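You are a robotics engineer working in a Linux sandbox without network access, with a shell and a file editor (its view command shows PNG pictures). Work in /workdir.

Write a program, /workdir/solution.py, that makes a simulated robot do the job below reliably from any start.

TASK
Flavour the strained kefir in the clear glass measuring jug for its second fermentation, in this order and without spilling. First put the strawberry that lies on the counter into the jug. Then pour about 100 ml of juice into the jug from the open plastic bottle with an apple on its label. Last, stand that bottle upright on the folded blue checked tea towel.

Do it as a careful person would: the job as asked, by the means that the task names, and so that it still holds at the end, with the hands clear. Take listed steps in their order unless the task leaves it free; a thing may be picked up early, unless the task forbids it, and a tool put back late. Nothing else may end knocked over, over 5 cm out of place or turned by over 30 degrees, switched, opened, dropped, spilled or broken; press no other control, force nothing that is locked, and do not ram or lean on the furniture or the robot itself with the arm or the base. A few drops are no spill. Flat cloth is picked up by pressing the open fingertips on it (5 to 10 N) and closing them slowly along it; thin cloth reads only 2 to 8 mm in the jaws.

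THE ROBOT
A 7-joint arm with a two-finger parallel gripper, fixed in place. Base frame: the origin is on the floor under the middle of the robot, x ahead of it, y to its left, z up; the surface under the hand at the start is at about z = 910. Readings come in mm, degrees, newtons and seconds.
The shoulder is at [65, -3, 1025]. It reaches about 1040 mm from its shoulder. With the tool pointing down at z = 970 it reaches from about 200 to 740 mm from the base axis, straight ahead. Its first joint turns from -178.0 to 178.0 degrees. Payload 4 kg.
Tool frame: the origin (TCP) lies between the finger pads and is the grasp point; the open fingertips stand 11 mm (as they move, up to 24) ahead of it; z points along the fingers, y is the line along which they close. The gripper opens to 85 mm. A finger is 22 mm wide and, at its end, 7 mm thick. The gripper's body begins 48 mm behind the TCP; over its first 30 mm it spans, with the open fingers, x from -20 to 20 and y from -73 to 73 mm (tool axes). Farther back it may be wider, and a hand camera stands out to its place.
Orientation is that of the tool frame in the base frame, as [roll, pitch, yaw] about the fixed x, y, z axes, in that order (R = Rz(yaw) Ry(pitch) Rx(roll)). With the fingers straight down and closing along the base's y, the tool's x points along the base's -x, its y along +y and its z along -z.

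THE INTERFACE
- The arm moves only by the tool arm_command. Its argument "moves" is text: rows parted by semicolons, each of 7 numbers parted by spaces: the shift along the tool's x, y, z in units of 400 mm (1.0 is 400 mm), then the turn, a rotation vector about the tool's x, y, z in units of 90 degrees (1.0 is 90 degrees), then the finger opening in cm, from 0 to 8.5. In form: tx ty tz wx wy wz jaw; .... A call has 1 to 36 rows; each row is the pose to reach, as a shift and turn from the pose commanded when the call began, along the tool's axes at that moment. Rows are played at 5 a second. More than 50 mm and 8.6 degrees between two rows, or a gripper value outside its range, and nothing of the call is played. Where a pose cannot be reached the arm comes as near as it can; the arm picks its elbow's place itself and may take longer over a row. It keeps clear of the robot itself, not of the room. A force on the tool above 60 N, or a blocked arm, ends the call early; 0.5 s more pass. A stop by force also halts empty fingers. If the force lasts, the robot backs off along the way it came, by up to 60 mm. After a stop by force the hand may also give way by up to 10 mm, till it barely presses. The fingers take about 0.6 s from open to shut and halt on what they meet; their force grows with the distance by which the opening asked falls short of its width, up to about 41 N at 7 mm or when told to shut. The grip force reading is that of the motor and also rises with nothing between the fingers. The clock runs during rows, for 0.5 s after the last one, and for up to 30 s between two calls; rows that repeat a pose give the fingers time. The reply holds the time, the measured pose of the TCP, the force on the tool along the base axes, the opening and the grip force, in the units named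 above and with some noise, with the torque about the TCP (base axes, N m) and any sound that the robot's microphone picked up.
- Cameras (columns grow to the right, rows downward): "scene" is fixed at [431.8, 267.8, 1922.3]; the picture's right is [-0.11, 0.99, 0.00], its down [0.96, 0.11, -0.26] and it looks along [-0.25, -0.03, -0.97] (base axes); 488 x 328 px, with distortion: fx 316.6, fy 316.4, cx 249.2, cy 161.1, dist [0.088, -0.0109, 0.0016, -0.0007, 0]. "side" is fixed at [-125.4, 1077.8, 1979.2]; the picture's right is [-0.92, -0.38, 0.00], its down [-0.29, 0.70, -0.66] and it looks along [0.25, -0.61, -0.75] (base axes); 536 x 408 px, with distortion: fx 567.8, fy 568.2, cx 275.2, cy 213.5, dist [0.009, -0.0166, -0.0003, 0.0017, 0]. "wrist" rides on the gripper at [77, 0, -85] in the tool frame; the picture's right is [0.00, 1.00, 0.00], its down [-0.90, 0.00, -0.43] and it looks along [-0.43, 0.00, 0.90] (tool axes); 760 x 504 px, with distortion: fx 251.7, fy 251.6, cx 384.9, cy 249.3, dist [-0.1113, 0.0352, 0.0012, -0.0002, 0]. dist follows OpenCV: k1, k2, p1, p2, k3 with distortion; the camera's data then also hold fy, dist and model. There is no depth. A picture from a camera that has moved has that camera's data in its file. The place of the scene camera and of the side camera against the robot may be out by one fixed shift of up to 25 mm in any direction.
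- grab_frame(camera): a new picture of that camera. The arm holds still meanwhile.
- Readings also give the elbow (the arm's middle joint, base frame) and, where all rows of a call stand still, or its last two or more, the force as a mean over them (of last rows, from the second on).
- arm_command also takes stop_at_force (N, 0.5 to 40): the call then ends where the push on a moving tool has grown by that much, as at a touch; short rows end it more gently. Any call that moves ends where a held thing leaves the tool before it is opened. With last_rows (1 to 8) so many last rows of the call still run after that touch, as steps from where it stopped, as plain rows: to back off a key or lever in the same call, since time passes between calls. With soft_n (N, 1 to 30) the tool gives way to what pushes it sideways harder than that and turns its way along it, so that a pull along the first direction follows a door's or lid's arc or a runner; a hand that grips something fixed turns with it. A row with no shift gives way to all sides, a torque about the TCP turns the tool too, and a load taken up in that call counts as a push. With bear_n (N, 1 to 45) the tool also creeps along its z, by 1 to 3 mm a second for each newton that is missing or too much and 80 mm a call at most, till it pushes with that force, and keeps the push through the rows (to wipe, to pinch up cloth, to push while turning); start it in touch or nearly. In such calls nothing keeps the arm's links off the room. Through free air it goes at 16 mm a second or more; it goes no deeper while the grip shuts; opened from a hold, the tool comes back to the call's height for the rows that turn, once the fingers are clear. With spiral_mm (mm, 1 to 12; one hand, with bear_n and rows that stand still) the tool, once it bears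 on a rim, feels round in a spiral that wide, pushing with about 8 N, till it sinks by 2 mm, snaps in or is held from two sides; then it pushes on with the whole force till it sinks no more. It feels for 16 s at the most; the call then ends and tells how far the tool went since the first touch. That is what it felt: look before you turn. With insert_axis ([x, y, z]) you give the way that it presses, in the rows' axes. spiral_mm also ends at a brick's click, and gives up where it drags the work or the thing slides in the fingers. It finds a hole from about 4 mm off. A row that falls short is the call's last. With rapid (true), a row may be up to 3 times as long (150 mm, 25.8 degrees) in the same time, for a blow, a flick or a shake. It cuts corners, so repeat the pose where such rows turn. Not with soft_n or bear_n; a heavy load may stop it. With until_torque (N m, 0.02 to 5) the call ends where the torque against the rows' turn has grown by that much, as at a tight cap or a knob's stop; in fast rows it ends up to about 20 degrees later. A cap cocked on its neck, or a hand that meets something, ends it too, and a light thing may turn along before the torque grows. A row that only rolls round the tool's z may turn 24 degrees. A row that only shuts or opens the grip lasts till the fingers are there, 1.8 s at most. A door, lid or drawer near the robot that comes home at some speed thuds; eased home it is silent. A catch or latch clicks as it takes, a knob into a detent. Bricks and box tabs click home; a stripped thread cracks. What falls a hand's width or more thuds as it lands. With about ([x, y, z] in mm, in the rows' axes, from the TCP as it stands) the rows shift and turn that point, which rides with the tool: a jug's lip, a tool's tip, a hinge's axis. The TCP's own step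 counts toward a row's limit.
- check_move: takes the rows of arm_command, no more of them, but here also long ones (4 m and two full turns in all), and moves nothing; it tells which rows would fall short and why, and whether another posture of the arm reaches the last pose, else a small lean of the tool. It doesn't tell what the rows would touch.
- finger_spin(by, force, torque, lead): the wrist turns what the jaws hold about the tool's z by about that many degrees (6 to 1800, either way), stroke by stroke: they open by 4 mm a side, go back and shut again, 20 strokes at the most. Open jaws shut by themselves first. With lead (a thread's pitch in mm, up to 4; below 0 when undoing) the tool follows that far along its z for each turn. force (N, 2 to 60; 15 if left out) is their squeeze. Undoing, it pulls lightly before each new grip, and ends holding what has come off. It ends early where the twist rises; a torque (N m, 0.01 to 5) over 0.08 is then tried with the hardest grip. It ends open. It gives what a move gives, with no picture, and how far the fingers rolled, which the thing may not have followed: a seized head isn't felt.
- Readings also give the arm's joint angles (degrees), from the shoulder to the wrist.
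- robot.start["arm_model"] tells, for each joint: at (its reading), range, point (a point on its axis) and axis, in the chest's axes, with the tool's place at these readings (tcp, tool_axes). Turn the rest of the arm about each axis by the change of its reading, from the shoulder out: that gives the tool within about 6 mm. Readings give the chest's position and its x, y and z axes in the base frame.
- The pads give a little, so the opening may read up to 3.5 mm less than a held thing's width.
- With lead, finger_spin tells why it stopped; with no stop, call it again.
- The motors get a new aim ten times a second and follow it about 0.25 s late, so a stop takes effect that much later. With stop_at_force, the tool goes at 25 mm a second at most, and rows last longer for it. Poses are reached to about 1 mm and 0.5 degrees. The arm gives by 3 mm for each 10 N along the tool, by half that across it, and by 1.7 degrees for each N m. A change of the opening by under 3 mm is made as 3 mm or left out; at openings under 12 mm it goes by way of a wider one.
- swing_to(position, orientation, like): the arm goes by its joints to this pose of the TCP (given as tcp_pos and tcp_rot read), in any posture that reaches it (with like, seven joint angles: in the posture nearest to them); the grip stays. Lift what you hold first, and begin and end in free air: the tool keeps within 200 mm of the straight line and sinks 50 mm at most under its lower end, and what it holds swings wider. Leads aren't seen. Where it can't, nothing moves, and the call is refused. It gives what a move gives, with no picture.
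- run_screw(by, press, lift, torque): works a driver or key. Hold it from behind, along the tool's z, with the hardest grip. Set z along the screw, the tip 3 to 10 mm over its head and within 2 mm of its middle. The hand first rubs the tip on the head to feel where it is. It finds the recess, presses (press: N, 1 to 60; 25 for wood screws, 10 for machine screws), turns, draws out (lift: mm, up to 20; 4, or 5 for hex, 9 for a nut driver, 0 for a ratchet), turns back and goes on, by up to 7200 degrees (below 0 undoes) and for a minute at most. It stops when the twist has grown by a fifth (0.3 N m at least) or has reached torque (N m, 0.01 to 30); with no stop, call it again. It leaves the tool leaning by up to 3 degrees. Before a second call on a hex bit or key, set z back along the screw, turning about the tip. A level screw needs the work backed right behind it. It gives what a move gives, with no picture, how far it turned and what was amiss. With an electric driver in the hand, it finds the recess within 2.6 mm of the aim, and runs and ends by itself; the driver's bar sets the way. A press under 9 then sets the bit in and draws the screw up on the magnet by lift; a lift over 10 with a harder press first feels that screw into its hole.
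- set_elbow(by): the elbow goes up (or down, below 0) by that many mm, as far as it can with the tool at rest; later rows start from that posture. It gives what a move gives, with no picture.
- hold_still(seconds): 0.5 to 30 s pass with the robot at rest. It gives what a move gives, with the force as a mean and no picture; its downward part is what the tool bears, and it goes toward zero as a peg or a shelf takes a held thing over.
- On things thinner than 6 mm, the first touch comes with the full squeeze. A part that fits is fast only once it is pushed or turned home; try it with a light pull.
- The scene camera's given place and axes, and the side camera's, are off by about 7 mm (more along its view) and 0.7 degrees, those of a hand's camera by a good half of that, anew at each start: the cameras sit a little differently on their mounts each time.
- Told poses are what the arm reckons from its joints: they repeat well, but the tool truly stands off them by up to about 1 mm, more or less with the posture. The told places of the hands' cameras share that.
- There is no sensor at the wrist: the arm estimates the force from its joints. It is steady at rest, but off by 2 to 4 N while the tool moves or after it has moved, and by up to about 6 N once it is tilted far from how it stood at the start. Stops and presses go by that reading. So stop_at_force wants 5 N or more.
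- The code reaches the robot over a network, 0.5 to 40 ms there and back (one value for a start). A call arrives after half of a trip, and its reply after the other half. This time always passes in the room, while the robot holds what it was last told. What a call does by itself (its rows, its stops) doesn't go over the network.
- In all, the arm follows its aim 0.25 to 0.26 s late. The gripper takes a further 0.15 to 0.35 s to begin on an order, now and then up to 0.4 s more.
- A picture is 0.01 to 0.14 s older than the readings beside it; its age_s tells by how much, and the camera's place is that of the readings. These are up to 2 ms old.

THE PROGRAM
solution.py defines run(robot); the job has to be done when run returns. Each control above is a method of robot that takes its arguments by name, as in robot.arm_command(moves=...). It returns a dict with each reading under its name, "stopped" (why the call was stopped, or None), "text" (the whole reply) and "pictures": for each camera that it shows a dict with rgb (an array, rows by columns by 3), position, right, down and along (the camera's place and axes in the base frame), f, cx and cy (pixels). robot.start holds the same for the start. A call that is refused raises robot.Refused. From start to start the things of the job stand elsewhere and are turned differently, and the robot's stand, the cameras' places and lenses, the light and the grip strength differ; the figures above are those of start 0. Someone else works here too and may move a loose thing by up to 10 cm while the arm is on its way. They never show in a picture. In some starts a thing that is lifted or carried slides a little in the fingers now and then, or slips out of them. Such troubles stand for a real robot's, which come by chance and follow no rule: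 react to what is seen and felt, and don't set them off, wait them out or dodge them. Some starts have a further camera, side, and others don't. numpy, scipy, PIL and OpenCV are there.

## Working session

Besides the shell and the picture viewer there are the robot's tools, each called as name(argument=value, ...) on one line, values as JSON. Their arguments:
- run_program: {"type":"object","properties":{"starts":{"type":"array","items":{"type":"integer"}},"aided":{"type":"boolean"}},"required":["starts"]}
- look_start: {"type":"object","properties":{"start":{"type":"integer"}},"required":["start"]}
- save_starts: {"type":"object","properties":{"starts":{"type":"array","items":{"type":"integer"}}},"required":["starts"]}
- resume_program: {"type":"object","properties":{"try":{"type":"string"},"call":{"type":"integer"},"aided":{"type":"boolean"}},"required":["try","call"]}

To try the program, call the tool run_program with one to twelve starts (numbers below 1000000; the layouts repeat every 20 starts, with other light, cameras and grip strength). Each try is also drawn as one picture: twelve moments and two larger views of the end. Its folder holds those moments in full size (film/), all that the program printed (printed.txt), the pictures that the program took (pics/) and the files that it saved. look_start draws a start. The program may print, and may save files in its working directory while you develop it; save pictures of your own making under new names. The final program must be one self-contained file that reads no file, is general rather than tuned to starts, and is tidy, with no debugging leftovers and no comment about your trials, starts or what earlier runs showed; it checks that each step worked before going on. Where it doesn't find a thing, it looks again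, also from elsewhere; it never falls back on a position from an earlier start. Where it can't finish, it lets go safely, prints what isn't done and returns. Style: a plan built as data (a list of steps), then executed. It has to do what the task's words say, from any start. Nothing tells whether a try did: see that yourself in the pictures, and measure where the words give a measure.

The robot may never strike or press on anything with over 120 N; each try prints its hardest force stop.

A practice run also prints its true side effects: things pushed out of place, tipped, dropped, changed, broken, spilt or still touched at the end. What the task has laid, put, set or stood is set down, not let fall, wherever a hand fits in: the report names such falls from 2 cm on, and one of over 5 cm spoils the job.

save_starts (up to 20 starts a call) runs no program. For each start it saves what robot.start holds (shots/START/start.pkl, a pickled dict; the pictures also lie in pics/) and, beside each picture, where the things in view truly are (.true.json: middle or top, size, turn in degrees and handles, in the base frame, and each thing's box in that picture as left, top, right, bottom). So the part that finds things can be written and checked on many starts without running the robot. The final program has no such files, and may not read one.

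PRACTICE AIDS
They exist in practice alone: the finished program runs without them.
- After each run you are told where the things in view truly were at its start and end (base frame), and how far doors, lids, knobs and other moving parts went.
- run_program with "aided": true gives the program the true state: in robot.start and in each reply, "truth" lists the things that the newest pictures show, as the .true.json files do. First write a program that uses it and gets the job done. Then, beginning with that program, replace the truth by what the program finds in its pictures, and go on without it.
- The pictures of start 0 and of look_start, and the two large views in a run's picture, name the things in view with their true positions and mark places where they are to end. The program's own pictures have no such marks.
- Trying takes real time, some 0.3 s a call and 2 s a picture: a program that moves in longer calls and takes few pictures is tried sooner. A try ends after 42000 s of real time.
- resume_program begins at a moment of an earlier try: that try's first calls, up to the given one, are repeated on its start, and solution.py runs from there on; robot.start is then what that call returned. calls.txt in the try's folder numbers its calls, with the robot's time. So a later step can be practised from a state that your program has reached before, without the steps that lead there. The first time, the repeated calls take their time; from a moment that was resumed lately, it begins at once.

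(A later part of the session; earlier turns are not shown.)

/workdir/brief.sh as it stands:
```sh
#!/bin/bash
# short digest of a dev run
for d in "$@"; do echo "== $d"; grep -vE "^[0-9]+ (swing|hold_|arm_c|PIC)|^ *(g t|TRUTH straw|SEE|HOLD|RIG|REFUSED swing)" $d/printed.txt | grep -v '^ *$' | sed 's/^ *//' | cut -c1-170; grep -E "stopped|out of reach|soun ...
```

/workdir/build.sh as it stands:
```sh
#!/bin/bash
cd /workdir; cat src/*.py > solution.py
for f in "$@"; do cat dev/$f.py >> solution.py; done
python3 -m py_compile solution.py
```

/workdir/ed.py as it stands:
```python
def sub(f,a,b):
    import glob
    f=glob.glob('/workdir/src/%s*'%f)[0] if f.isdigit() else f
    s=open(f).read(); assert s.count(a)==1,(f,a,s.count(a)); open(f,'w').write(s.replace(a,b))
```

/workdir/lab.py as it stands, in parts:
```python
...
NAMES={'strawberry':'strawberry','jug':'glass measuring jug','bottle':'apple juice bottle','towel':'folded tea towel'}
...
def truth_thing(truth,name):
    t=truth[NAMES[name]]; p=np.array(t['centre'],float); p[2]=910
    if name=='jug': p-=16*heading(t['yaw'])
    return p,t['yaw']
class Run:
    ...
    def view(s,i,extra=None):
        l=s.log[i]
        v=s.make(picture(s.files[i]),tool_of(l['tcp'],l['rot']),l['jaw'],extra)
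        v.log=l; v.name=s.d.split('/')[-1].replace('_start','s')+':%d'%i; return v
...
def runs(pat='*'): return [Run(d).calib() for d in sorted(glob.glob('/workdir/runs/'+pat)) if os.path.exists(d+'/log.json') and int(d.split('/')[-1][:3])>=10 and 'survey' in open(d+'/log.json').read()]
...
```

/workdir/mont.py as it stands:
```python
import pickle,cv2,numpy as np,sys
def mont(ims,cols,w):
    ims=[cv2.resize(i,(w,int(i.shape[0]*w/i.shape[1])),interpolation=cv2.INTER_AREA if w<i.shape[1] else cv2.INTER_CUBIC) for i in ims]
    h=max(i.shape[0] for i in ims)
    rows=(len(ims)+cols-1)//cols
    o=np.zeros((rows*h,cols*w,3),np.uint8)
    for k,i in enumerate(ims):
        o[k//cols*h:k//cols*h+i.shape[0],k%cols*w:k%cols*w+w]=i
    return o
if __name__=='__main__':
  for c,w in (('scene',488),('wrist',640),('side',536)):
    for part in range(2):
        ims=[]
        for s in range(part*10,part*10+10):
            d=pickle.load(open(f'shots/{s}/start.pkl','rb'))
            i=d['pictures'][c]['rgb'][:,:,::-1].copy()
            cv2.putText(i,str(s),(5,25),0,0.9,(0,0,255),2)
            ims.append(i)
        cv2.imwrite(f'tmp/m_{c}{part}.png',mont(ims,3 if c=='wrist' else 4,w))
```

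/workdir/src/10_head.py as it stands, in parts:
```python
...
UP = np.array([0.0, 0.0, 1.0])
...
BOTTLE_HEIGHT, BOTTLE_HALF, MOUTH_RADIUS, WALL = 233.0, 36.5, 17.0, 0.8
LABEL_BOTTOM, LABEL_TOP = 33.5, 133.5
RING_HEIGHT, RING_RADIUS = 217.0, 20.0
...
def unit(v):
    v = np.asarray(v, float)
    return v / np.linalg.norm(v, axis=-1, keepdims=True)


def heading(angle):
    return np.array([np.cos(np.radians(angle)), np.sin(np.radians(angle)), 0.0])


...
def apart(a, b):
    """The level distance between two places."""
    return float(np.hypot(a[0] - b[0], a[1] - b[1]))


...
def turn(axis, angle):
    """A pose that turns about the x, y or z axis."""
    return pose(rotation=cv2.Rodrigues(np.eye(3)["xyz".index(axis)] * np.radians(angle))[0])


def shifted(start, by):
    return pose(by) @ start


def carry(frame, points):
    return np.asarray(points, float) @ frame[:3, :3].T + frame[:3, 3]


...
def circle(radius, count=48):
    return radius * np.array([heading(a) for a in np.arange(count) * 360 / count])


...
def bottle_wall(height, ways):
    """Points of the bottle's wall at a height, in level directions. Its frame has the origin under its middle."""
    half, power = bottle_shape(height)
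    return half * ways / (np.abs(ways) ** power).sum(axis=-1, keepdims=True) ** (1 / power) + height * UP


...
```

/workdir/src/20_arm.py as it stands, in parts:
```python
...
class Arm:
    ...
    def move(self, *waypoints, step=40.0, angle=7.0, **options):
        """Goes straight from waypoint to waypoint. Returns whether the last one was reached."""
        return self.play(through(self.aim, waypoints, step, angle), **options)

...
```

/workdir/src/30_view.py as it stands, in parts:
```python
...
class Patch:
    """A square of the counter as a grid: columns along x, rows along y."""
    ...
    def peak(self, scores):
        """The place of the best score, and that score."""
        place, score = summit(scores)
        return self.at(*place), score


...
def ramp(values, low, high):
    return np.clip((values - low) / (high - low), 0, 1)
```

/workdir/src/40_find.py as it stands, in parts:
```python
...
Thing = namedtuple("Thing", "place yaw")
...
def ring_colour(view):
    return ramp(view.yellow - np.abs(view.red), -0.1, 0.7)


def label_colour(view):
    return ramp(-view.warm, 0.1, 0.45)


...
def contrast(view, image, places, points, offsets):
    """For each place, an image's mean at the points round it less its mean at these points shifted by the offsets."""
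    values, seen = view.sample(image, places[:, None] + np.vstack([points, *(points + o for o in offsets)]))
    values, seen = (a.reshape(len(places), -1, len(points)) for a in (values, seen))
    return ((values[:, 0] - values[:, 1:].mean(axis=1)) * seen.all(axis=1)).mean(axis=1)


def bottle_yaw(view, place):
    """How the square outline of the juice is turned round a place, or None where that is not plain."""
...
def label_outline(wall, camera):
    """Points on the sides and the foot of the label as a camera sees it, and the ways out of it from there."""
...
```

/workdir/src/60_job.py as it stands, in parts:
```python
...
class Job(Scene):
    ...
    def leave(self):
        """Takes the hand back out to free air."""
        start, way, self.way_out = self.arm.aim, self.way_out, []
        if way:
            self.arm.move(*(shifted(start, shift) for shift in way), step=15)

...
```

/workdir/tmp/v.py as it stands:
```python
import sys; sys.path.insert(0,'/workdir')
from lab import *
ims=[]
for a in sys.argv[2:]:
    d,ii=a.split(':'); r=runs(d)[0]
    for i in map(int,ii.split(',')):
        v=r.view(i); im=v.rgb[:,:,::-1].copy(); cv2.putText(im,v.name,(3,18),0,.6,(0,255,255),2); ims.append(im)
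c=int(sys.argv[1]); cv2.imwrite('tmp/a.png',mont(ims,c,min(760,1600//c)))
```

```bash
cd /workdir && python3 tmp/v.py 3 030_start35:19,27,28,29 030_start41:21 030_start76:19 && cat lab.py
```

```text
"""offline helpers on the real sources"""
import json,glob,pickle,os,sys,time
for _f in sorted(glob.glob('/workdir/src/*.py')): exec(compile(open(_f).read(),_f,'exec'))
np.set_printoptions(precision=1,suppress=True,linewidth=200)
from mont import mont
NAMES={'strawberry':'strawberry','jug':'glass measuring jug','bottle':'apple juice bottle','towel':'folded tea towel'}
def picture(f):
    d=json.load(open(f[:-4]+'.json')); d['rgb']=cv2.imread(f)[:,:,::-1].copy(); return d
def tool_of(p,r): return pose(p,Rotation.from_euler('xyz',r,degrees=True).as_matrix())
def truth_thing(truth,name):
    t=truth[NAMES[name]]; p=np.array(t['centre'],float); p[2]=910
    if name=='jug': p-=16*heading(t['yaw'])
    return p,t['yaw']
class Run:
    def __init__(s,d):
        s.d=d; s.k=int(d.split('start')[-1]); s.log=json.load(open(d+'/log.json'))
        s.files=sorted(glob.glob(d+'/pics/*wrist.png'))
        s.first=s.files.pop(0); s.log=[l for l in s.log if l['cam']=='wrist']; s.rig=Rig(); s.cache={}
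    def start_view(s):
        st=pickle.load(open(f'/workdir/shots/{s.k%20}/start.pkl','rb')); p=picture(s.first)
        return s.make(p,tool_of(st['tcp_pos'],st['tcp_rot']),85)
    def survey(s): return [s.start_view()]+[s.view(i) for i in s.where('survey')]
    def calib(s):
        f=s.d+'/rig.pkl'
        if os.path.exists(f): s.rig.__dict__.update(pickle.load(open(f,'rb')))
        else: calibrate(s.rig,s.survey()); pickle.dump(s.rig.__dict__,open(f,'wb'))
        return s
    def make(s,p,tool,jaw,extra=None):
        balls=hand_balls(jaw)
        if extra is not None: balls=np.vstack([balls,extra])
        v=View(p,s.rig,moved_balls(tool,balls)); v.tool=tool; v.rgb=p['rgb']; return v
    def view(s,i,extra=None):
        l=s.log[i]
        v=s.make(picture(s.files[i]),tool_of(l['tcp'],l['rot']),l['jaw'],extra)
        v.log=l; v.name=s.d.split('/')[-1].replace('_start','s')+':%d'%i; return v
    def where(s,*who): return [i for i,l in enumerate(s.log) if all(w in l['who'] for w in who)]
def runs(pat='*'): return [Run(d).calib() for d in sorted(glob.glob('/workdir/runs/'+pat)) if os.path.exists(d+'/log.json') and int(d.split('/')[-1][:3])>=10 and 'survey' in open(d+'/log.json').read()]
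def heat(s,lo,hi): return cv2.applyColorMap((ramp(s,lo,hi)*255).astype(np.uint8),cv2.COLORMAP_JET)[::-1]
def second(patch,s,p,r=25): return float(s[~patch.within(p,r)].max())
def plot(curves,xr,yr,w=600,h=400):
    im=np.full((h,w,3),255,np.uint8); cols=[(255,0,0),(0,160,0),(0,0,255),(0,160,200),(200,0,200),(0,0,0),(200,160,0),(120,120,120)]
    for x in np.linspace(*xr,11): u=int((x-xr[0])/(xr[1]-xr[0])*w); cv2.line(im,(u,0),(u,h),(220,)*3); cv2.putText(im,'%g'%round(x,2),(u,h-4),0,.4,(0,0,0))
    for y in np.linspace(*yr,6): v=int(h-(y-yr[0])/(yr[1]-yr[0])*h); cv2.line(im,(0,v),(w,v),(220,)*3); cv2.putText(im,'%g'%round(y,2),(0,v+12),0,.4,(0,0,0))
    for k,(x,y,*n) in enumerate(curves):
        P=np.c_[(np.array(x)-xr[0])/(xr[1]-xr[0])*w,h-(np.array(y)-yr[0])/(yr[1]-yr[0])*h]
        cv2.polylines(im,[np.round(P).astype(np.int32)],False,cols[k%8],1,cv2.LINE_AA)
        if n: cv2.putText(im,str(n[0]),(w-90,15+14*k),0,.45,cols[k%8])
    return im
```

View /workdir/tmp/a.png

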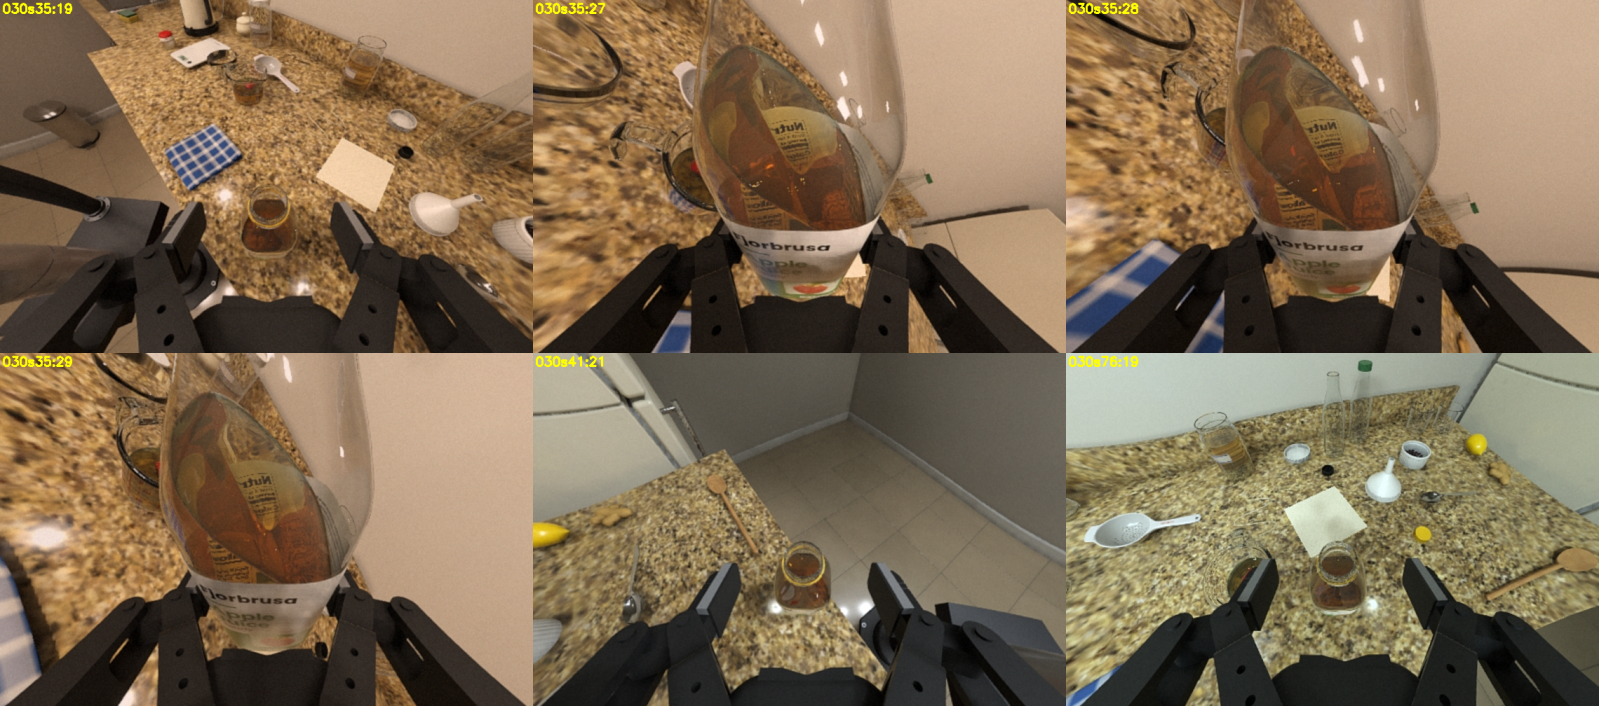

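```bash
cd /workdir && cat tmp/t11.py tmp/t12.py; python3 tmp/v.py 3 030_start35:16 030_start41:17,18 030_start76:16 030_start22:16,17
```

```text
import sys; sys.path.insert(0,'/workdir')
import lab
from lab import *
rng=np.random.default_rng(0)
rows=[]
for r in runs('0[12]*'):
    for i,l in enumerate(r.log):
        if l.get('held') is None and l.get('carried')!='bottle' and l['who'][0]!='survey' and l['jaw']>20 and (i<16 or len(r.log)<30):
            v=r.view(i); p,yaw=truth_thing(l['truth'],'bottle'); p[2]=l['truth'][NAMES['bottle']]['centre'][2]-116.5
            if l['truth'][NAMES['bottle']]['tilt']>5: continue
            row=dict(name=v.name,who=l['who'][0],jaw=l['jaw'],cam=v.place-p)
            a=rng.uniform(0,360); 
            for W in (0,):
                lab.W=W
                f=track_bottle(v,Thing(p+(7,-6,0),yaw+1080.5),110); s=lab.SCORE
                g=track_bottle(v,Thing(p+80*heading(a),yaw+1080+25),110); sg=lab.SCORE
                h=track_bottle(v,Thing(p+210*heading(a),yaw+1080),110); sh=lab.SCORE
                row[W]=(apart(f.place,p) if f else -1,s,None if not f or f.yaw==yaw+1080.5 else round((f.yaw-yaw+45)%90-45),apart(g.place,p) if g else -1,sg,sh)
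            rows.append(row)
pickle.dump(rows,open('tmp/rows.pkl','wb'))
import pickle,numpy as np
np.set_printoptions(precision=2,suppress=True,linewidth=200)
rows=pickle.load(open('tmp/rows.pkl','rb'))
for W in (0,):
    print('W',W)
    for grp,sel in (('bottle',[r for r in rows if r['jaw']>80]),('other',[r for r in rows if r['jaw']<80])):
        a=np.array([[x if x is not None else 0 for x in r[W]] for r in sel],float)
        ok=a[:,0]>=0
        print(grp,len(a),'none',(~ok).sum(),'err',np.quantile(a[ok,0],[.5,.9,.97,1]),'score',np.quantile(a[ok,1],[0,.03,.1,.5]),'moved err',np.quantile(a[a[:,3]>=0,3],[.5,.9,.97,1]),np.quantile(a[a[:,3]>=0,4],[0,.03,.1,.5]),'false',np.quantile(a[:,5],[.5,.9,.97,1]))
    for r in rows:
        if r[W][0]>5 or r[W][3]>8 or (r[W][0]<0 and r['jaw']>80) or abs(r[W][2] or 0)>8: print('   ',r['name'],r['who'],r['jaw'],r['cam'].round(),np.array([x or 0 for x in r[W]]))
```

View /workdir/tmp/a.png

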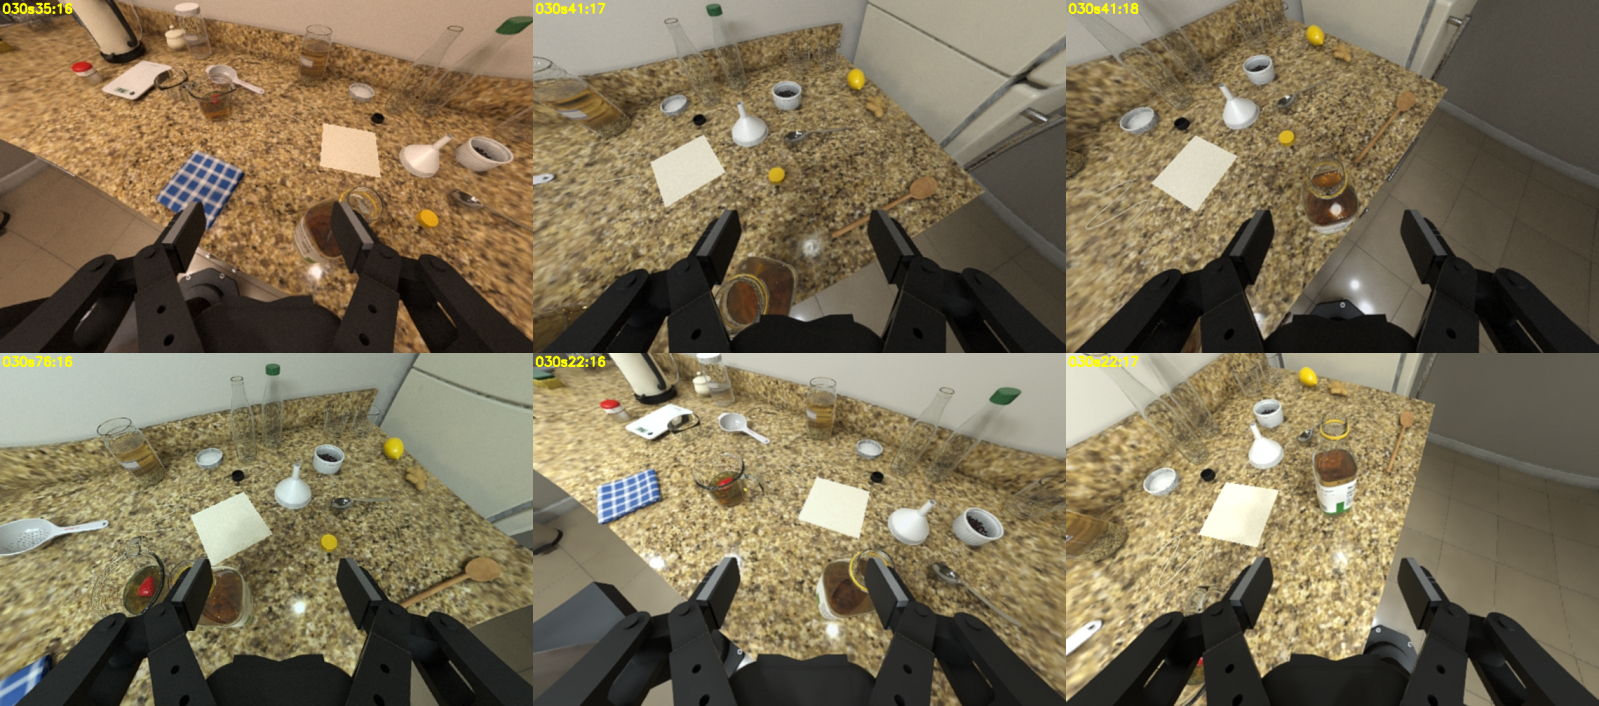

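```bash
cd /workdir && cat > tmp/t13.py <<'E'
import sys; sys.path.insert(0,'/workdir')
import lab
from lab import *
def tb(view, near, reach, W):
    yellow, white = ring_colour(view), label_colour(view)
    low = 1 - ramp(view.place[2] - near.place[2], BOTTLE_HEIGHT, BOTTLE_HEIGHT + 70)
    ring = circle(RING_RADIUS - 0.5, 32)
    wall = carry(turn("z", near.yaw), bottle_wall(0, circle(1, 72)))
    place = near.place
    for half, step, slack in ((reach, 2.5, 4.0), (4, 0.5, 2.5)):
        patch = Patch(place, half, step, place[2])
        places, flanks = patch.points.reshape(-1, 3), [(3 + slack) * UP, -(3 + slack) * UP, ring * (slack + 1) / 20]
        outline, outward = label_outline(wall, view.place - place)
        a=contrast(view, yellow, places, ring + RING_HEIGHT * UP, flanks)
        steep=ramp(unit(view.place-places-RING_HEIGHT*UP)[:,2],0.75,0.9)
        if W==1: a=a+steep*contrast(view, yellow, places, ring + RING_HEIGHT * UP, [ring * (slack + 1) / 20, -ring * (slack + 1) / 20])
        if W==2: a=a+0.6*steep*contrast(view, yellow, places, ring + RING_HEIGHT * UP, [ring * (slack + 1) / 20, -ring * (slack + 1) / 20])
        scores = (a
                  + contrast(view, white, places, wall + (LABEL_TOP - slack) * UP, [2 * slack * UP])
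                  + 0.7 * low * contrast(view, white, places, outline - slack * outward, [2 * slack * outward]))
        place, score = patch.peak(scores.reshape(patch.wanted.shape))
    return place, score-(0.22+0.2*low), bottle_yaw(view, place) if low < 0.7 else None
rng=np.random.default_rng(0)
if __name__=='__main__':
  for r in runs(sys.argv[1]):
    for i,l in enumerate(r.log):
        if l.get('held') is None and l.get('carried')!='bottle' and l['who'][0]!='survey' and l['jaw']>80 and 'stand_bottle' not in l['who']:
            v=r.view(i); p,yaw=truth_thing(l['truth'],'bottle'); p[2]=l['truth'][NAMES['bottle']]['centre'][2]-116.5
            st=np.degrees(np.arcsin(unit(v.place-p-RING_HEIGHT*UP)[2]))
            if st<45: continue
            a=rng.uniform(0,360); o=[]
            for W in (0,1,2):
                f=tb(v,Thing(p+(7,-6,0),yaw),110,W); h=tb(v,Thing(p+210*heading(a),yaw),110,W)
                o.append('e %5.1f s %5.2f f %5.2f'%(apart(f[0],p),f[1],h[1]))
            print(v.name,l['who'][0][:4],'%3.0f'%st,*o,f[2] and round((f[2]-yaw+45)%90-45),sep=' | ')
E
python3 tmp/t13.py '030*'
```

```text
030s22:15 | loca |  47 | e   1.2 s  0.35 f -0.17 | e   1.2 s  0.35 f -0.17 | e   1.2 s  0.35 f -0.17 | 3
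030s22:16 | appr |  64 | e   1.7 s -0.08 f -0.13 | e   1.3 s  0.05 f -0.13 | e   1.5 s -0.01 f -0.13 | None
030s22:18 | loca |  47 | e   0.5 s  0.34 f  0.02 | e   0.5 s  0.34 f  0.02 | e   0.5 s  0.34 f  0.02 | -2
030s22:19 | appr |  50 | e   0.6 s  0.28 f -0.02 | e   0.6 s  0.32 f -0.02 | e   0.6 s  0.30 f -0.02 | 1
030s22:20 | appr |  49 | e   1.1 s  0.36 f -0.05 | e   1.0 s  0.38 f -0.05 | e   1.0 s  0.37 f -0.05 | None
030s35:15 | loca |  46 | e   1.5 s  0.43 f -0.03 | e   1.5 s  0.43 f -0.03 | e   1.5 s  0.43 f -0.03 | 0
030s35:16 | appr |  57 | e   3.4 s -0.02 f -0.18 | e   3.4 s  0.06 f -0.17 | e   3.4 s  0.02 f -0.18 | None
030s35:18 | loca |  46 | e   1.3 s  0.41 f -0.17 | e   1.3 s  0.41 f -0.16 | e   1.3 s  0.41 f -0.17 | 0
030s35:19 | appr |  70 | e   0.9 s -0.12 f -0.10 | e   0.8 s  0.12 f -0.10 | e   0.8 s  0.03 f -0.10 | None
030s35:20 | loca |  46 | e   1.4 s  0.43 f -0.03 | e   1.4 s  0.43 f -0.03 | e   1.4 s  0.43 f -0.03 | 1
030s35:21 | loca |  46 | e   1.5 s  0.43 f -0.16 | e   1.5 s  0.43 f -0.16 | e   1.5 s  0.43 f -0.16 | 1
030s35:37 | loca |  46 | e   1.7 s  0.41 f  0.05 | e   1.7 s  0.41 f  0.05 | e   1.7 s  0.41 f  0.05 | 4
030s41:16 | loca |  47 | e   0.3 s  0.39 f -0.18 | e   0.3 s  0.39 f -0.18 | e   0.3 s  0.39 f -0.18 | 2
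030s41:17 | appr |  72 | e 104.1 s -0.15 f -0.08 | e 104.0 s -0.11 f -0.08 | e 104.0 s -0.12 f -0.08 | None
030s41:18 | loca |  68 | e   0.7 s -0.03 f -0.18 | e   0.5 s  0.23 f -0.18 | e   0.5 s  0.12 f -0.18 | 0
030s41:19 | loca |  60 | e   0.5 s  0.04 f -0.07 | e   0.3 s  0.24 f -0.07 | e   0.3 s  0.16 f -0.07 | 4
030s41:20 | loca |  47 | e   0.9 s  0.39 f -0.18 | e   0.9 s  0.39 f -0.18 | e   0.9 s  0.39 f -0.18 | 2
030s41:21 | appr |  72 | e   1.1 s -0.09 f -0.12 | e   1.5 s  0.18 f -0.12 | e   1.4 s  0.07 f -0.12 | None
030s41:22 | loca |  47 | e   0.7 s  0.38 f -0.14 | e   0.7 s  0.38 f -0.14 | e   0.7 s  0.38 f -0.14 | 2
030s41:23 | loca |  47 | e   0.5 s  0.39 f -0.17 | e   0.5 s  0.39 f -0.16 | e   0.5 s  0.39 f -0.17 | 4
030s76:15 | loca |  47 | e   1.1 s  0.40 f  0.02 | e   1.1 s  0.40 f  0.02 | e   1.1 s  0.40 f  0.02 | -2
030s76:16 | appr |  64 | e 120.3 s -0.13 f -0.03 | e 131.2 s -0.12 f -0.03 | e 120.3 s -0.13 f -0.03 | None
030s76:17 | loca |  52 | e   0.5 s  0.34 f -0.18 | e   0.7 s  0.47 f -0.15 | e   0.7 s  0.41 f -0.17 | 1
030s76:18 | loca |  47 | e   1.3 s  0.39 f -0.16 | e   1.3 s  0.39 f -0.15 | e   1.3 s  0.39 f -0.15 | -2
030s76:19 | appr |  72 | e 137.4 s -0.13 f -0.20 | e   0.9 s  0.09 f -0.18 | e   0.9 s  0.01 f -0.19 | None
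030s76:20 | loca |  47 | e   1.1 s  0.37 f -0.13 | e   1.1 s  0.37 f -0.08 | e   1.1 s  0.37 f -0.10 | -1
030s76:21 | loca |  47 | e   1.1 s  0.38 f  0.02 | e   1.1 s  0.38 f  0.02 | e   1.1 s  0.38 f  0.02 | -1
```

```bash
cd /workdir && python3 tmp/t13.py '02[3-9]*' > tmp/t13.out; python3 - <<'E'
import re,numpy as np
R=[]
for l in open('/workdir/tmp/t13.out'):
    p=l.split('|'); R.append([[float(x) for x in re.findall(r'-?\d+\.\d+',q)] for q in p[3:6]])
R=np.array(R); print(len(R))
for W in range(3): print(W,'err',np.quantile(R[:,W,0],[.5,.9,1]),'s',np.quantile(R[:,W,1],[0,.05,.5]),'false',np.quantile(R[:,W,2],[.5,.9,1]))
E
```

```text
4
0 err [44.35 79.57 90.1 ] s [-0.15  -0.141 -0.085] false [-0.16  -0.006  0.06 ]
1 err [44.9  79.57 90.1 ] s [-0.09   -0.0885 -0.08  ] false [-0.16  -0.006  0.06 ]
2 err [44.9  79.57 90.1 ] s [-0.1   -0.097 -0.08 ] false [-0.16  -0.006  0.06 ]
```

```bash
cd /workdir && cat tmp/t13.out && python3 - <<'E'
from ed import sub
sub('40','''        places, flanks = patch.points.reshape(-1, 3), [(3 + slack) * UP, -(3 + slack) * UP, ring * (slack + 1) / 20]
        outline, outward = label_outline(wall, view.place - place)
        scores = (contrast(view, yellow, places, ring + RING_HEIGHT * UP, flanks)
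''','''        places, up, out = patch.points.reshape(-1, 3), (3 + slack) * UP, ring * (slack + 1) / 20
        steep = ramp(unit(view.place - places - RING_HEIGHT * UP)[:, 2], 0.75, 0.9)
        outline, outward = label_outline(wall, view.place - place)
        scores = (contrast(view, yellow, places, ring + RING_HEIGHT * UP, [up, -up, out])
                  + steep * contrast(view, yellow, places, ring + RING_HEIGHT * UP, [out, -out])
''')
sub('60','''        self.carried, self.hold, self.way_out = None, None, way
        self.leave()
''','''        self.carried, self.hold, self.way_out = None, None, way
        self.leave()
        above = shifted(self.arm.aim, 60 * UP)
        self.arm.move(above, above @ turn("y", -30), step=20)
''')
sub('60','''        self.arm.move(shifted(self.arm.aim, 60 * UP), shifted(self.arm.aim, 60 * UP) @ turn("y", -30), step=20)
''','')
E
python3 fake.py 1 15 16 17 9 && ./build.sh spy
```

```text
029s22:19 | loca |  52 | e  33.7 s -0.15 f -0.18 | e  34.8 s -0.08 f -0.18 | e  34.8 s -0.10 f -0.18 | None
029s22:20 | loca |  84 | e  55.0 s -0.09 f -0.16 | e  55.0 s -0.09 f -0.16 | e  55.0 s -0.08 f -0.16 | None
029s22:21 | loca |  54 | e  90.1 s -0.08 f -0.16 | e  90.1 s -0.08 f -0.16 | e  90.1 s -0.08 f -0.16 | 2
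029s26:18 | loca |  46 | e   0.8 s  0.46 f  0.06 | e   0.8 s  0.46 f  0.06 | e   0.8 s  0.46 f  0.06 | None
1 t=135 cpu=3.4 m=14 ml=106 REF0 straw 10(36) straw 2(89) jug 1(99) bottl 10(30) bottl 22(42)[18.  4.  0.] pour 7(10) down 11(16) bottl 5(7) down 5(15) Done: 100
15 t=133 cpu=3.2 m=7 ml=106 REF0 straw 11(32) straw 3(100) jug 17(23) bottl 2(23) bottl 35(16)[18.  4.  0.] pour 15(17) down 5(15) bottl 0(6) down 6(12) Done: 99
16 t=126 cpu=2.7 m=4 ml=107 REF0 straw 3(30) straw 2(118) jug 1(85) bottl 2(27) bottl 81(6)[26.  4.  0.] pour 7(15) down 5(12) bottl 0(7) down 6(12) Done: 100
17 t=126 cpu=2.7 m=5 ml=109 REF0 straw 2(42) straw 2(157) jug 1(92) bottl 3(29) bottl 6(54)[10.  1.  1.] pour 6(10) down 33(2) bottl 0(5) down 34(2) Done: 99
9 t=129 cpu=2.3 m=16 ml=106 REF0 straw 31(23) straw 75(5) jug 2(73) bottl 2(29) bottl 47(18)[26.  1.  0.] pour 6(18) down 4(12) bottl 0(10) down 5(17) Done: 99
```

run_program(starts=[100,101,102,103,104,105,106,107,108,109])

```text
start 100: the program ran to its end; ended at 159 s after 103 calls; force stops 0; side effects: none; picture: runs/031_start100/film.png
truly, at the start (base frame, mm): strawberry middle [398.0, 111.0, 925.0], turned -117.0 degrees; glass measuring jug middle [342.0, 380.0, 958.0], turned 7.0 degrees; apple juice bottle middle [478.0, 193.0, 1026.0], turned 70.0 degrees; folded tea towel middle [89.0, 550.0, 918.0], turned -1.0 degrees
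truly, at the end (base frame, mm): strawberry middle [328.0, 353.0, 962.0], turned -144.0 degrees; glass measuring jug middle [342.0, 380.0, 958.0], turned 7.0 degrees; apple juice bottle middle [90.0, 547.0, 1043.0], turned 126.0 degrees; folded tea towel middle [89.0, 550.0, 918.0], turned -1.0 degrees; kitchen scale tare button middle [174.0, 741.0, 929.0], slid to -0.0 (shut 0.0, open 2.0); small glass bowl middle [325.0, 707.0, 939.0], turned -45.0 degrees; kitchen scale middle [191.0, 842.0, 919.0], turned -42.0 degrees
truly, parts that move: right middle cupboard door turns from 0 (shut) to 108 (open) degrees: 0 at the start, 0 to 0 on the way, 0 at the end; kitchen scale tare button slides from 0 (shut) to 2 (open) mm: -0 at the start, -0 to -0 on the way, -0 at the end; dial turns from 0 (shut) to 355 (open) degrees: 0 at the start, 0 to 0 on the way, 0 at the end; top left unit drawer slides from 0 (shut) to 475 (open) mm: 0 at the start, 0 to 0 on the way, 0 at the end

start 101: the program ran to its end; ended at 168 s after 110 calls; force stops 0; side effects: none; picture: runs/031_start101/film.png
truly, at the start (base frame, mm): strawberry middle [600.0, 177.0, 925.0], turned 17.0 degrees; glass measuring jug middle [412.0, 259.0, 958.0], turned 77.0 degrees; apple juice bottle middle [604.0, -57.0, 1026.0], turned 8.0 degrees; folded tea towel middle [202.0, 540.0, 918.0], turned 85.0 degrees
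truly, at the end (base frame, mm): strawberry middle [431.0, 256.0, 961.0], turned -5.0 degrees; glass measuring jug middle [412.0, 259.0, 958.0], turned 77.0 degrees; apple juice bottle middle [202.0, 542.0, 1043.0], turned -173.0 degrees; folded tea towel middle [201.0, 540.0, 918.0], turned 85.0 degrees; small glass bowl middle [325.0, 707.0, 939.0], turned -45.0 degrees; kitchen scale tare button middle [174.0, 741.0, 929.0], slid to -0.0 (shut 0.0, open 2.0); white plastic strainer middle [531.0, 663.0, 919.0], turned -45.0 degrees
truly, parts that move: right unit drawer slides from 0 (shut) to 475 (open) mm: 0 at the start, 0 to 0 on the way, 0 at the end; top left unit drawer slides from 0 (shut) to 475 (open) mm: 0 at the start, 0 to 0 on the way, 0 at the end; dial turns from 0 (shut) to 355 (open) degrees: 0 at the start, 0 to 0 on the way, 0 at the end; kitchen scale tare button slides from 0 (shut) to 2 (open) mm: -0 at the start, -0 to -0 on the way, -0 at the end

start 102: the program ran to its end; ended at 205 s after 131 calls; force stops 0; side effects: spilled 96 ml or g; jug was pushed out of place; something was spilt; picture: runs/031_start102/film.png
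truly, at the start (base frame, mm): strawberry middle [381.0, -1.0, 925.0], turned 106.0 degrees; glass measuring jug middle [610.0, -92.0, 958.0], turned -66.0 degrees; apple juice bottle middle [513.0, -448.0, 1026.0], turned 41.0 degrees; folded tea towel middle [439.0, 194.0, 918.0], turned -116.0 degrees
truly, at the end (base frame, mm): strawberry middle [559.0, 67.0, 946.0], turned -144.0 degrees; glass measuring jug middle [559.0, 56.0, 958.0], turned 99.0 degrees; apple juice bottle middle [433.0, 197.0, 1043.0], turned 63.0 degrees; folded tea towel middle [436.0, 193.0, 918.0], turned -116.0 degrees
truly, parts that move: right unit drawer slides from 0 (shut) to 475 (open) mm: 0 at the start, 0 to 0 on the way, 0 at the end; kitchen scale tare button slides from 0 (shut) to 2 (open) mm: -0 at the start, -0 to -0 on the way, -0 at the end

start 103: the program ran to its end; ended at 189 s after 122 calls; force stops 0; side effects: none; picture: runs/031_start103/film.png
truly, at the start (base frame, mm): strawberry middle [713.0, 109.0, 925.0], turned 33.0 degrees; glass measuring jug middle [375.0, 264.0, 958.0], turned 150.0 degrees; apple juice bottle middle [755.0, -11.0, 1026.0], turned 52.0 degrees; folded tea towel middle [132.0, 453.0, 918.0], turned 36.0 degrees
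truly, at the end (base frame, mm): strawberry middle [390.0, 229.0, 959.0], turned 76.0 degrees; glass measuring jug middle [375.0, 264.0, 958.0], turned 150.0 degrees; apple juice bottle middle [135.0, 454.0, 1043.0], turned 132.0 degrees; folded tea towel middle [132.0, 453.0, 918.0], turned 36.0 degrees; small glass bowl middle [325.0, 707.0, 939.0], turned -45.0 degrees; kitchen scale tare button middle [174.0, 741.0, 929.0], slid to -0.0 (shut 0.0, open 2.0)
truly, parts that move: kitchen scale tare button slides from 0 (shut) to 2 (open) mm: -0 at the start, -0 to -0 on the way, -0 at the end

start 104: the program ran to its end; ended at 157 s after 103 calls; force stops 0; side effects: none; picture: runs/031_start104/film.png
truly, at the start (base frame, mm): strawberry middle [541.0, -33.0, 925.0], turned -160.0 degrees; glass measuring jug middle [515.0, 359.0, 958.0], turned 80.0 degrees; apple juice bottle middle [610.0, 106.0, 1026.0], turned -57.0 degrees; folded tea towel middle [227.0, 393.0, 918.0], turned -35.0 degrees
truly, at the end (base frame, mm): strawberry middle [484.0, 355.0, 960.0], turned -96.0 degrees; glass measuring jug middle [515.0, 359.0, 958.0], turned 80.0 degrees; apple juice bottle middle [224.0, 394.0, 1043.0], turned 30.0 degrees; folded tea towel middle [227.0, 392.0, 918.0], turned -35.0 degrees
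truly, parts that move: right middle cupboard door turns from 0 (shut) to 108 (open) degrees: 0 at the start, 0 to 0 on the way, 0 at the end; kitchen scale tare button slides from 0 (shut) to 2 (open) mm: -0 at the start, -0 to -0 on the way, -0 at the end

start 105: the program ran to its end; ended at 162 s after 104 calls; force stops 0; side effects: none; picture: runs/031_start105/film.png
truly, at the start (base frame, mm): strawberry middle [498.0, 21.0, 925.0], turned -76.0 degrees; glass measuring jug middle [489.0, 225.0, 958.0], turned -110.0 degrees; apple juice bottle middle [637.0, -44.0, 1026.0], turned -77.0 degrees; folded tea towel middle [249.0, 352.0, 918.0], turned -16.0 degrees
truly, at the end (base frame, mm): strawberry middle [479.0, 218.0, 959.0], turned -55.0 degrees; glass measuring jug middle [489.0, 225.0, 958.0], turned -110.0 degrees; apple juice bottle middle [249.0, 351.0, 1043.0], turned 116.0 degrees; folded tea towel middle [249.0, 352.0, 918.0], turned -16.0 degrees
truly, parts that move: right middle cupboard door turns from 0 (shut) to 108 (open) degrees: 0 at the start, 0 to 0 on the way, 0 at the end; right unit drawer slides from 0 (shut) to 475 (open) mm: 0 at the start, 0 to 0 on the way, 0 at the end

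start 106: the program ran to its end; ended at 153 s after 103 calls; force stops 0; side effects: none; picture: runs/031_start106/film.png
truly, at the start (base frame, mm): strawberry middle [432.0, 28.0, 925.0], turned -162.0 degrees; glass measuring jug middle [448.0, 227.0, 958.0], turned 130.0 degrees; apple juice bottle middle [525.0, -32.0, 1026.0], turned 146.0 degrees; folded tea towel middle [185.0, 465.0, 918.0], turned 6.0 degrees
truly, at the end (base frame, mm): strawberry middle [443.0, 197.0, 958.0], turned -157.0 degrees; glass measuring jug middle [448.0, 227.0, 958.0], turned 130.0 degrees; apple juice bottle middle [189.0, 463.0, 1043.0], turned -158.0 degrees; folded tea towel middle [185.0, 466.0, 918.0], turned 6.0 degrees; small glass bowl middle [290.0, 672.0, 939.0], turned -45.0 degrees; kitchen scale tare button middle [139.0, 705.0, 929.0], slid to -0.0 (shut 0.0, open 2.0); white plastic strainer middle [495.0, 628.0, 919.0], turned -45.0 degrees
truly, parts that move: kitchen scale tare button slides from 0 (shut) to 2 (open) mm: -0 at the start, -0 to -0 on the way, -0 at the end; top left unit drawer slides from 0 (shut) to 475 (open) mm: 0 at the start, 0 to 0 on the way, 0 at the end

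start 107: the program ran to its end; ended at 160 s after 103 calls; force stops 0; side effects: none; picture: runs/031_start107/film.png
truly, at the start (base frame, mm): strawberry middle [466.0, 84.0, 925.0], turned 24.0 degrees; glass measuring jug middle [431.0, 422.0, 958.0], turned 56.0 degrees; apple juice bottle middle [590.0, 1.0, 1026.0], turned -55.0 degrees; folded tea towel middle [113.0, 515.0, 918.0], turned -131.0 degrees
truly, at the end (base frame, mm): strawberry middle [450.0, 396.0, 962.0], turned 110.0 degrees; glass measuring jug middle [431.0, 422.0, 958.0], turned 56.0 degrees; apple juice bottle middle [117.0, 513.0, 1043.0], turned 123.0 degrees; folded tea towel middle [113.0, 515.0, 918.0], turned -131.0 degrees; small glass bowl middle [325.0, 707.0, 939.0], turned -45.0 degrees; kitchen scale tare button middle [174.0, 741.0, 929.0], slid to -0.0 (shut 0.0, open 2.0)
truly, parts that move: right middle cupboard door turns from 0 (shut) to 108 (open) degrees: 0 at the start, 0 to 0 on the way, 0 at the end; kitchen scale tare button slides from 0 (shut) to 2 (open) mm: -0 at the start, -0 to -0 on the way, -0 at the end; top left unit drawer slides from 0 (shut) to 475 (open) mm: 0 at the start, 0 to 0 on the way, 0 at the end; dial turns from 0 (shut) to 355 (open) degrees: 0 at the start, 0 to 0 on the way, 0 at the end

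start 108: the program ran to its end; ended at 149 s after 94 calls; force stops 0; side effects: none; picture: runs/031_start108/film.png
truly, at the start (base frame, mm): strawberry middle [542.0, -451.0, 925.0], turned 67.0 degrees; glass measuring jug middle [519.0, -142.0, 958.0], turned 72.0 degrees; apple juice bottle middle [448.0, -430.0, 1026.0], turned -77.0 degrees; folded tea towel middle [404.0, 314.0, 918.0], turned -128.0 degrees
truly, at the end (base frame, mm): strawberry middle [500.0, -137.0, 956.0], turned 100.0 degrees; glass measuring jug middle [519.0, -142.0, 958.0], turned 72.0 degrees; apple juice bottle middle [407.0, 307.0, 1043.0], turned 7.0 degrees; folded tea towel middle [404.0, 314.0, 918.0], turned -128.0 degrees; kitchen scale tare button middle [597.0, 351.0, 929.0], slid to -0.0 (shut 0.0, open 2.0); small glass bowl middle [680.0, 220.0, 939.0], turned -90.0 degrees; kitchen scale middle [680.0, 410.0, 919.0], turned -87.0 degrees
truly, parts that move: kitchen scale tare button slides from 0 (shut) to 2 (open) mm: -0 at the start, -0 to -0 on the way, -0 at the end; dial turns from 0 (shut) to 355 (open) degrees: 0 at the start, 0 to 0 on the way, 0 at the end; top left unit drawer slides from 0 (shut) to 475 (open) mm: 0 at the start, 0 to 0 on the way, 0 at the end; kettle switch turns from 0 (shut) to 14 (open) degrees: 0 at the start, 0 to 0 on the way, 0 at the end

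start 109: the program ran to its end; ended at 209 s after 137 calls; force stops 0; side effects: none; picture: runs/031_start109/film.png
truly, at the start (base frame, mm): strawberry middle [716.0, 135.0, 925.0], turned -141.0 degrees; glass measuring jug middle [546.0, 323.0, 958.0], turned 15.0 degrees; apple juice bottle middle [646.0, 189.0, 1026.0], turned 49.0 degrees; folded tea towel middle [328.0, 419.0, 918.0], turned 108.0 degrees
truly, at the end (base frame, mm): strawberry middle [515.0, 296.0, 960.0], turned -127.0 degrees; glass measuring jug middle [546.0, 323.0, 958.0], turned 15.0 degrees; apple juice bottle middle [327.0, 418.0, 1043.0], turned 96.0 degrees; folded tea towel middle [328.0, 419.0, 918.0], turned 108.0 degrees; small glass bowl middle [360.0, 672.0, 939.0], turned -45.0 degrees
truly, parts that move: kitchen scale tare button slides from 0 (shut) to 2 (open) mm: -0 at the start, -0 to -0 on the way, -0 at the end
```

```bash
cd /workdir && ./brief.sh runs/031_start* | grep -v set_down
```

```text
== runs/031_start100
GAUGE 98.3 first 682 tilt 78.6 Stance(azimuth=85.08469355441538, side=1)
Done: the strawberry and about 98 ml of juice are in the jug, and the bottle stands on the towel.
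CPU 15.945903577
== runs/031_start101
GAUGE 101.3 first 500 tilt 84.2 Stance(azimuth=-10.190257659309651, side=-1)
Done: the strawberry and about 101 ml of juice are in the jug, and the bottle stands on the towel.
CPU 17.228612463
== runs/031_start102
Trying to pour the juice: the jug has been moved.
GAUGE 101.0 first 557 tilt 82.2 Stance(azimuth=-25.350724743127415, side=-1)
Trying to stand the bottle on the towel: the bottle did not touch down at the expected height.
Done: the strawberry and about 101 ml of juice are in the jug, and the bottle stands on the towel.
CPU 19.445492144
== runs/031_start103
Trying to pick up the bottle: the bottle did not show at its place.
GAUGE 101.7 first 638 tilt 80.1 Stance(azimuth=82.55116781349147, side=1)
Done: the strawberry and about 102 ml of juice are in the jug, and the bottle stands on the towel.
CPU 19.964856728
== runs/031_start104
GAUGE 99.0 first 547 tilt 82.8 Stance(azimuth=67.06290561320765, side=1)
Done: the strawberry and about 99 ml of juice are in the jug, and the bottle stands on the towel.
CPU 16.604344128
== runs/031_start105
GAUGE 101.5 first 567 tilt 82.0 Stance(azimuth=-15.991900843806672, side=-1)
Done: the strawberry and about 101 ml of juice are in the jug, and the bottle stands on the towel.
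CPU 18.12080219
== runs/031_start106
GAUGE 100.2 first 660 tilt 79.2 Stance(azimuth=58.18208318898289, side=1)
Done: the strawberry and about 100 ml of juice are in the jug, and the bottle stands on the towel.
CPU 15.752535541
== runs/031_start107
GAUGE 99.4 first 668 tilt 78.9 Stance(azimuth=18.313543579921415, side=-1)
Done: the strawberry and about 99 ml of juice are in the jug, and the bottle stands on the towel.
CPU 17.18042177
== runs/031_start108
GAUGE 100.2 first 542 tilt 82.8 Stance(azimuth=10.960957521717813, side=1)
Done: the strawberry and about 100 ml of juice are in the jug, and the bottle stands on the towel.
CPU 16.458674577
== runs/031_start109
Trying to pick up the bottle: the bottle has slid in the fingers.
GAUGE 99.2 first 540 tilt 83.0 Stance(azimuth=64.19591491372793, side=1)
Done: the strawberry and about 99 ml of juice are in the jug, and the bottle stands on the towel.
CPU 20.028522708
```

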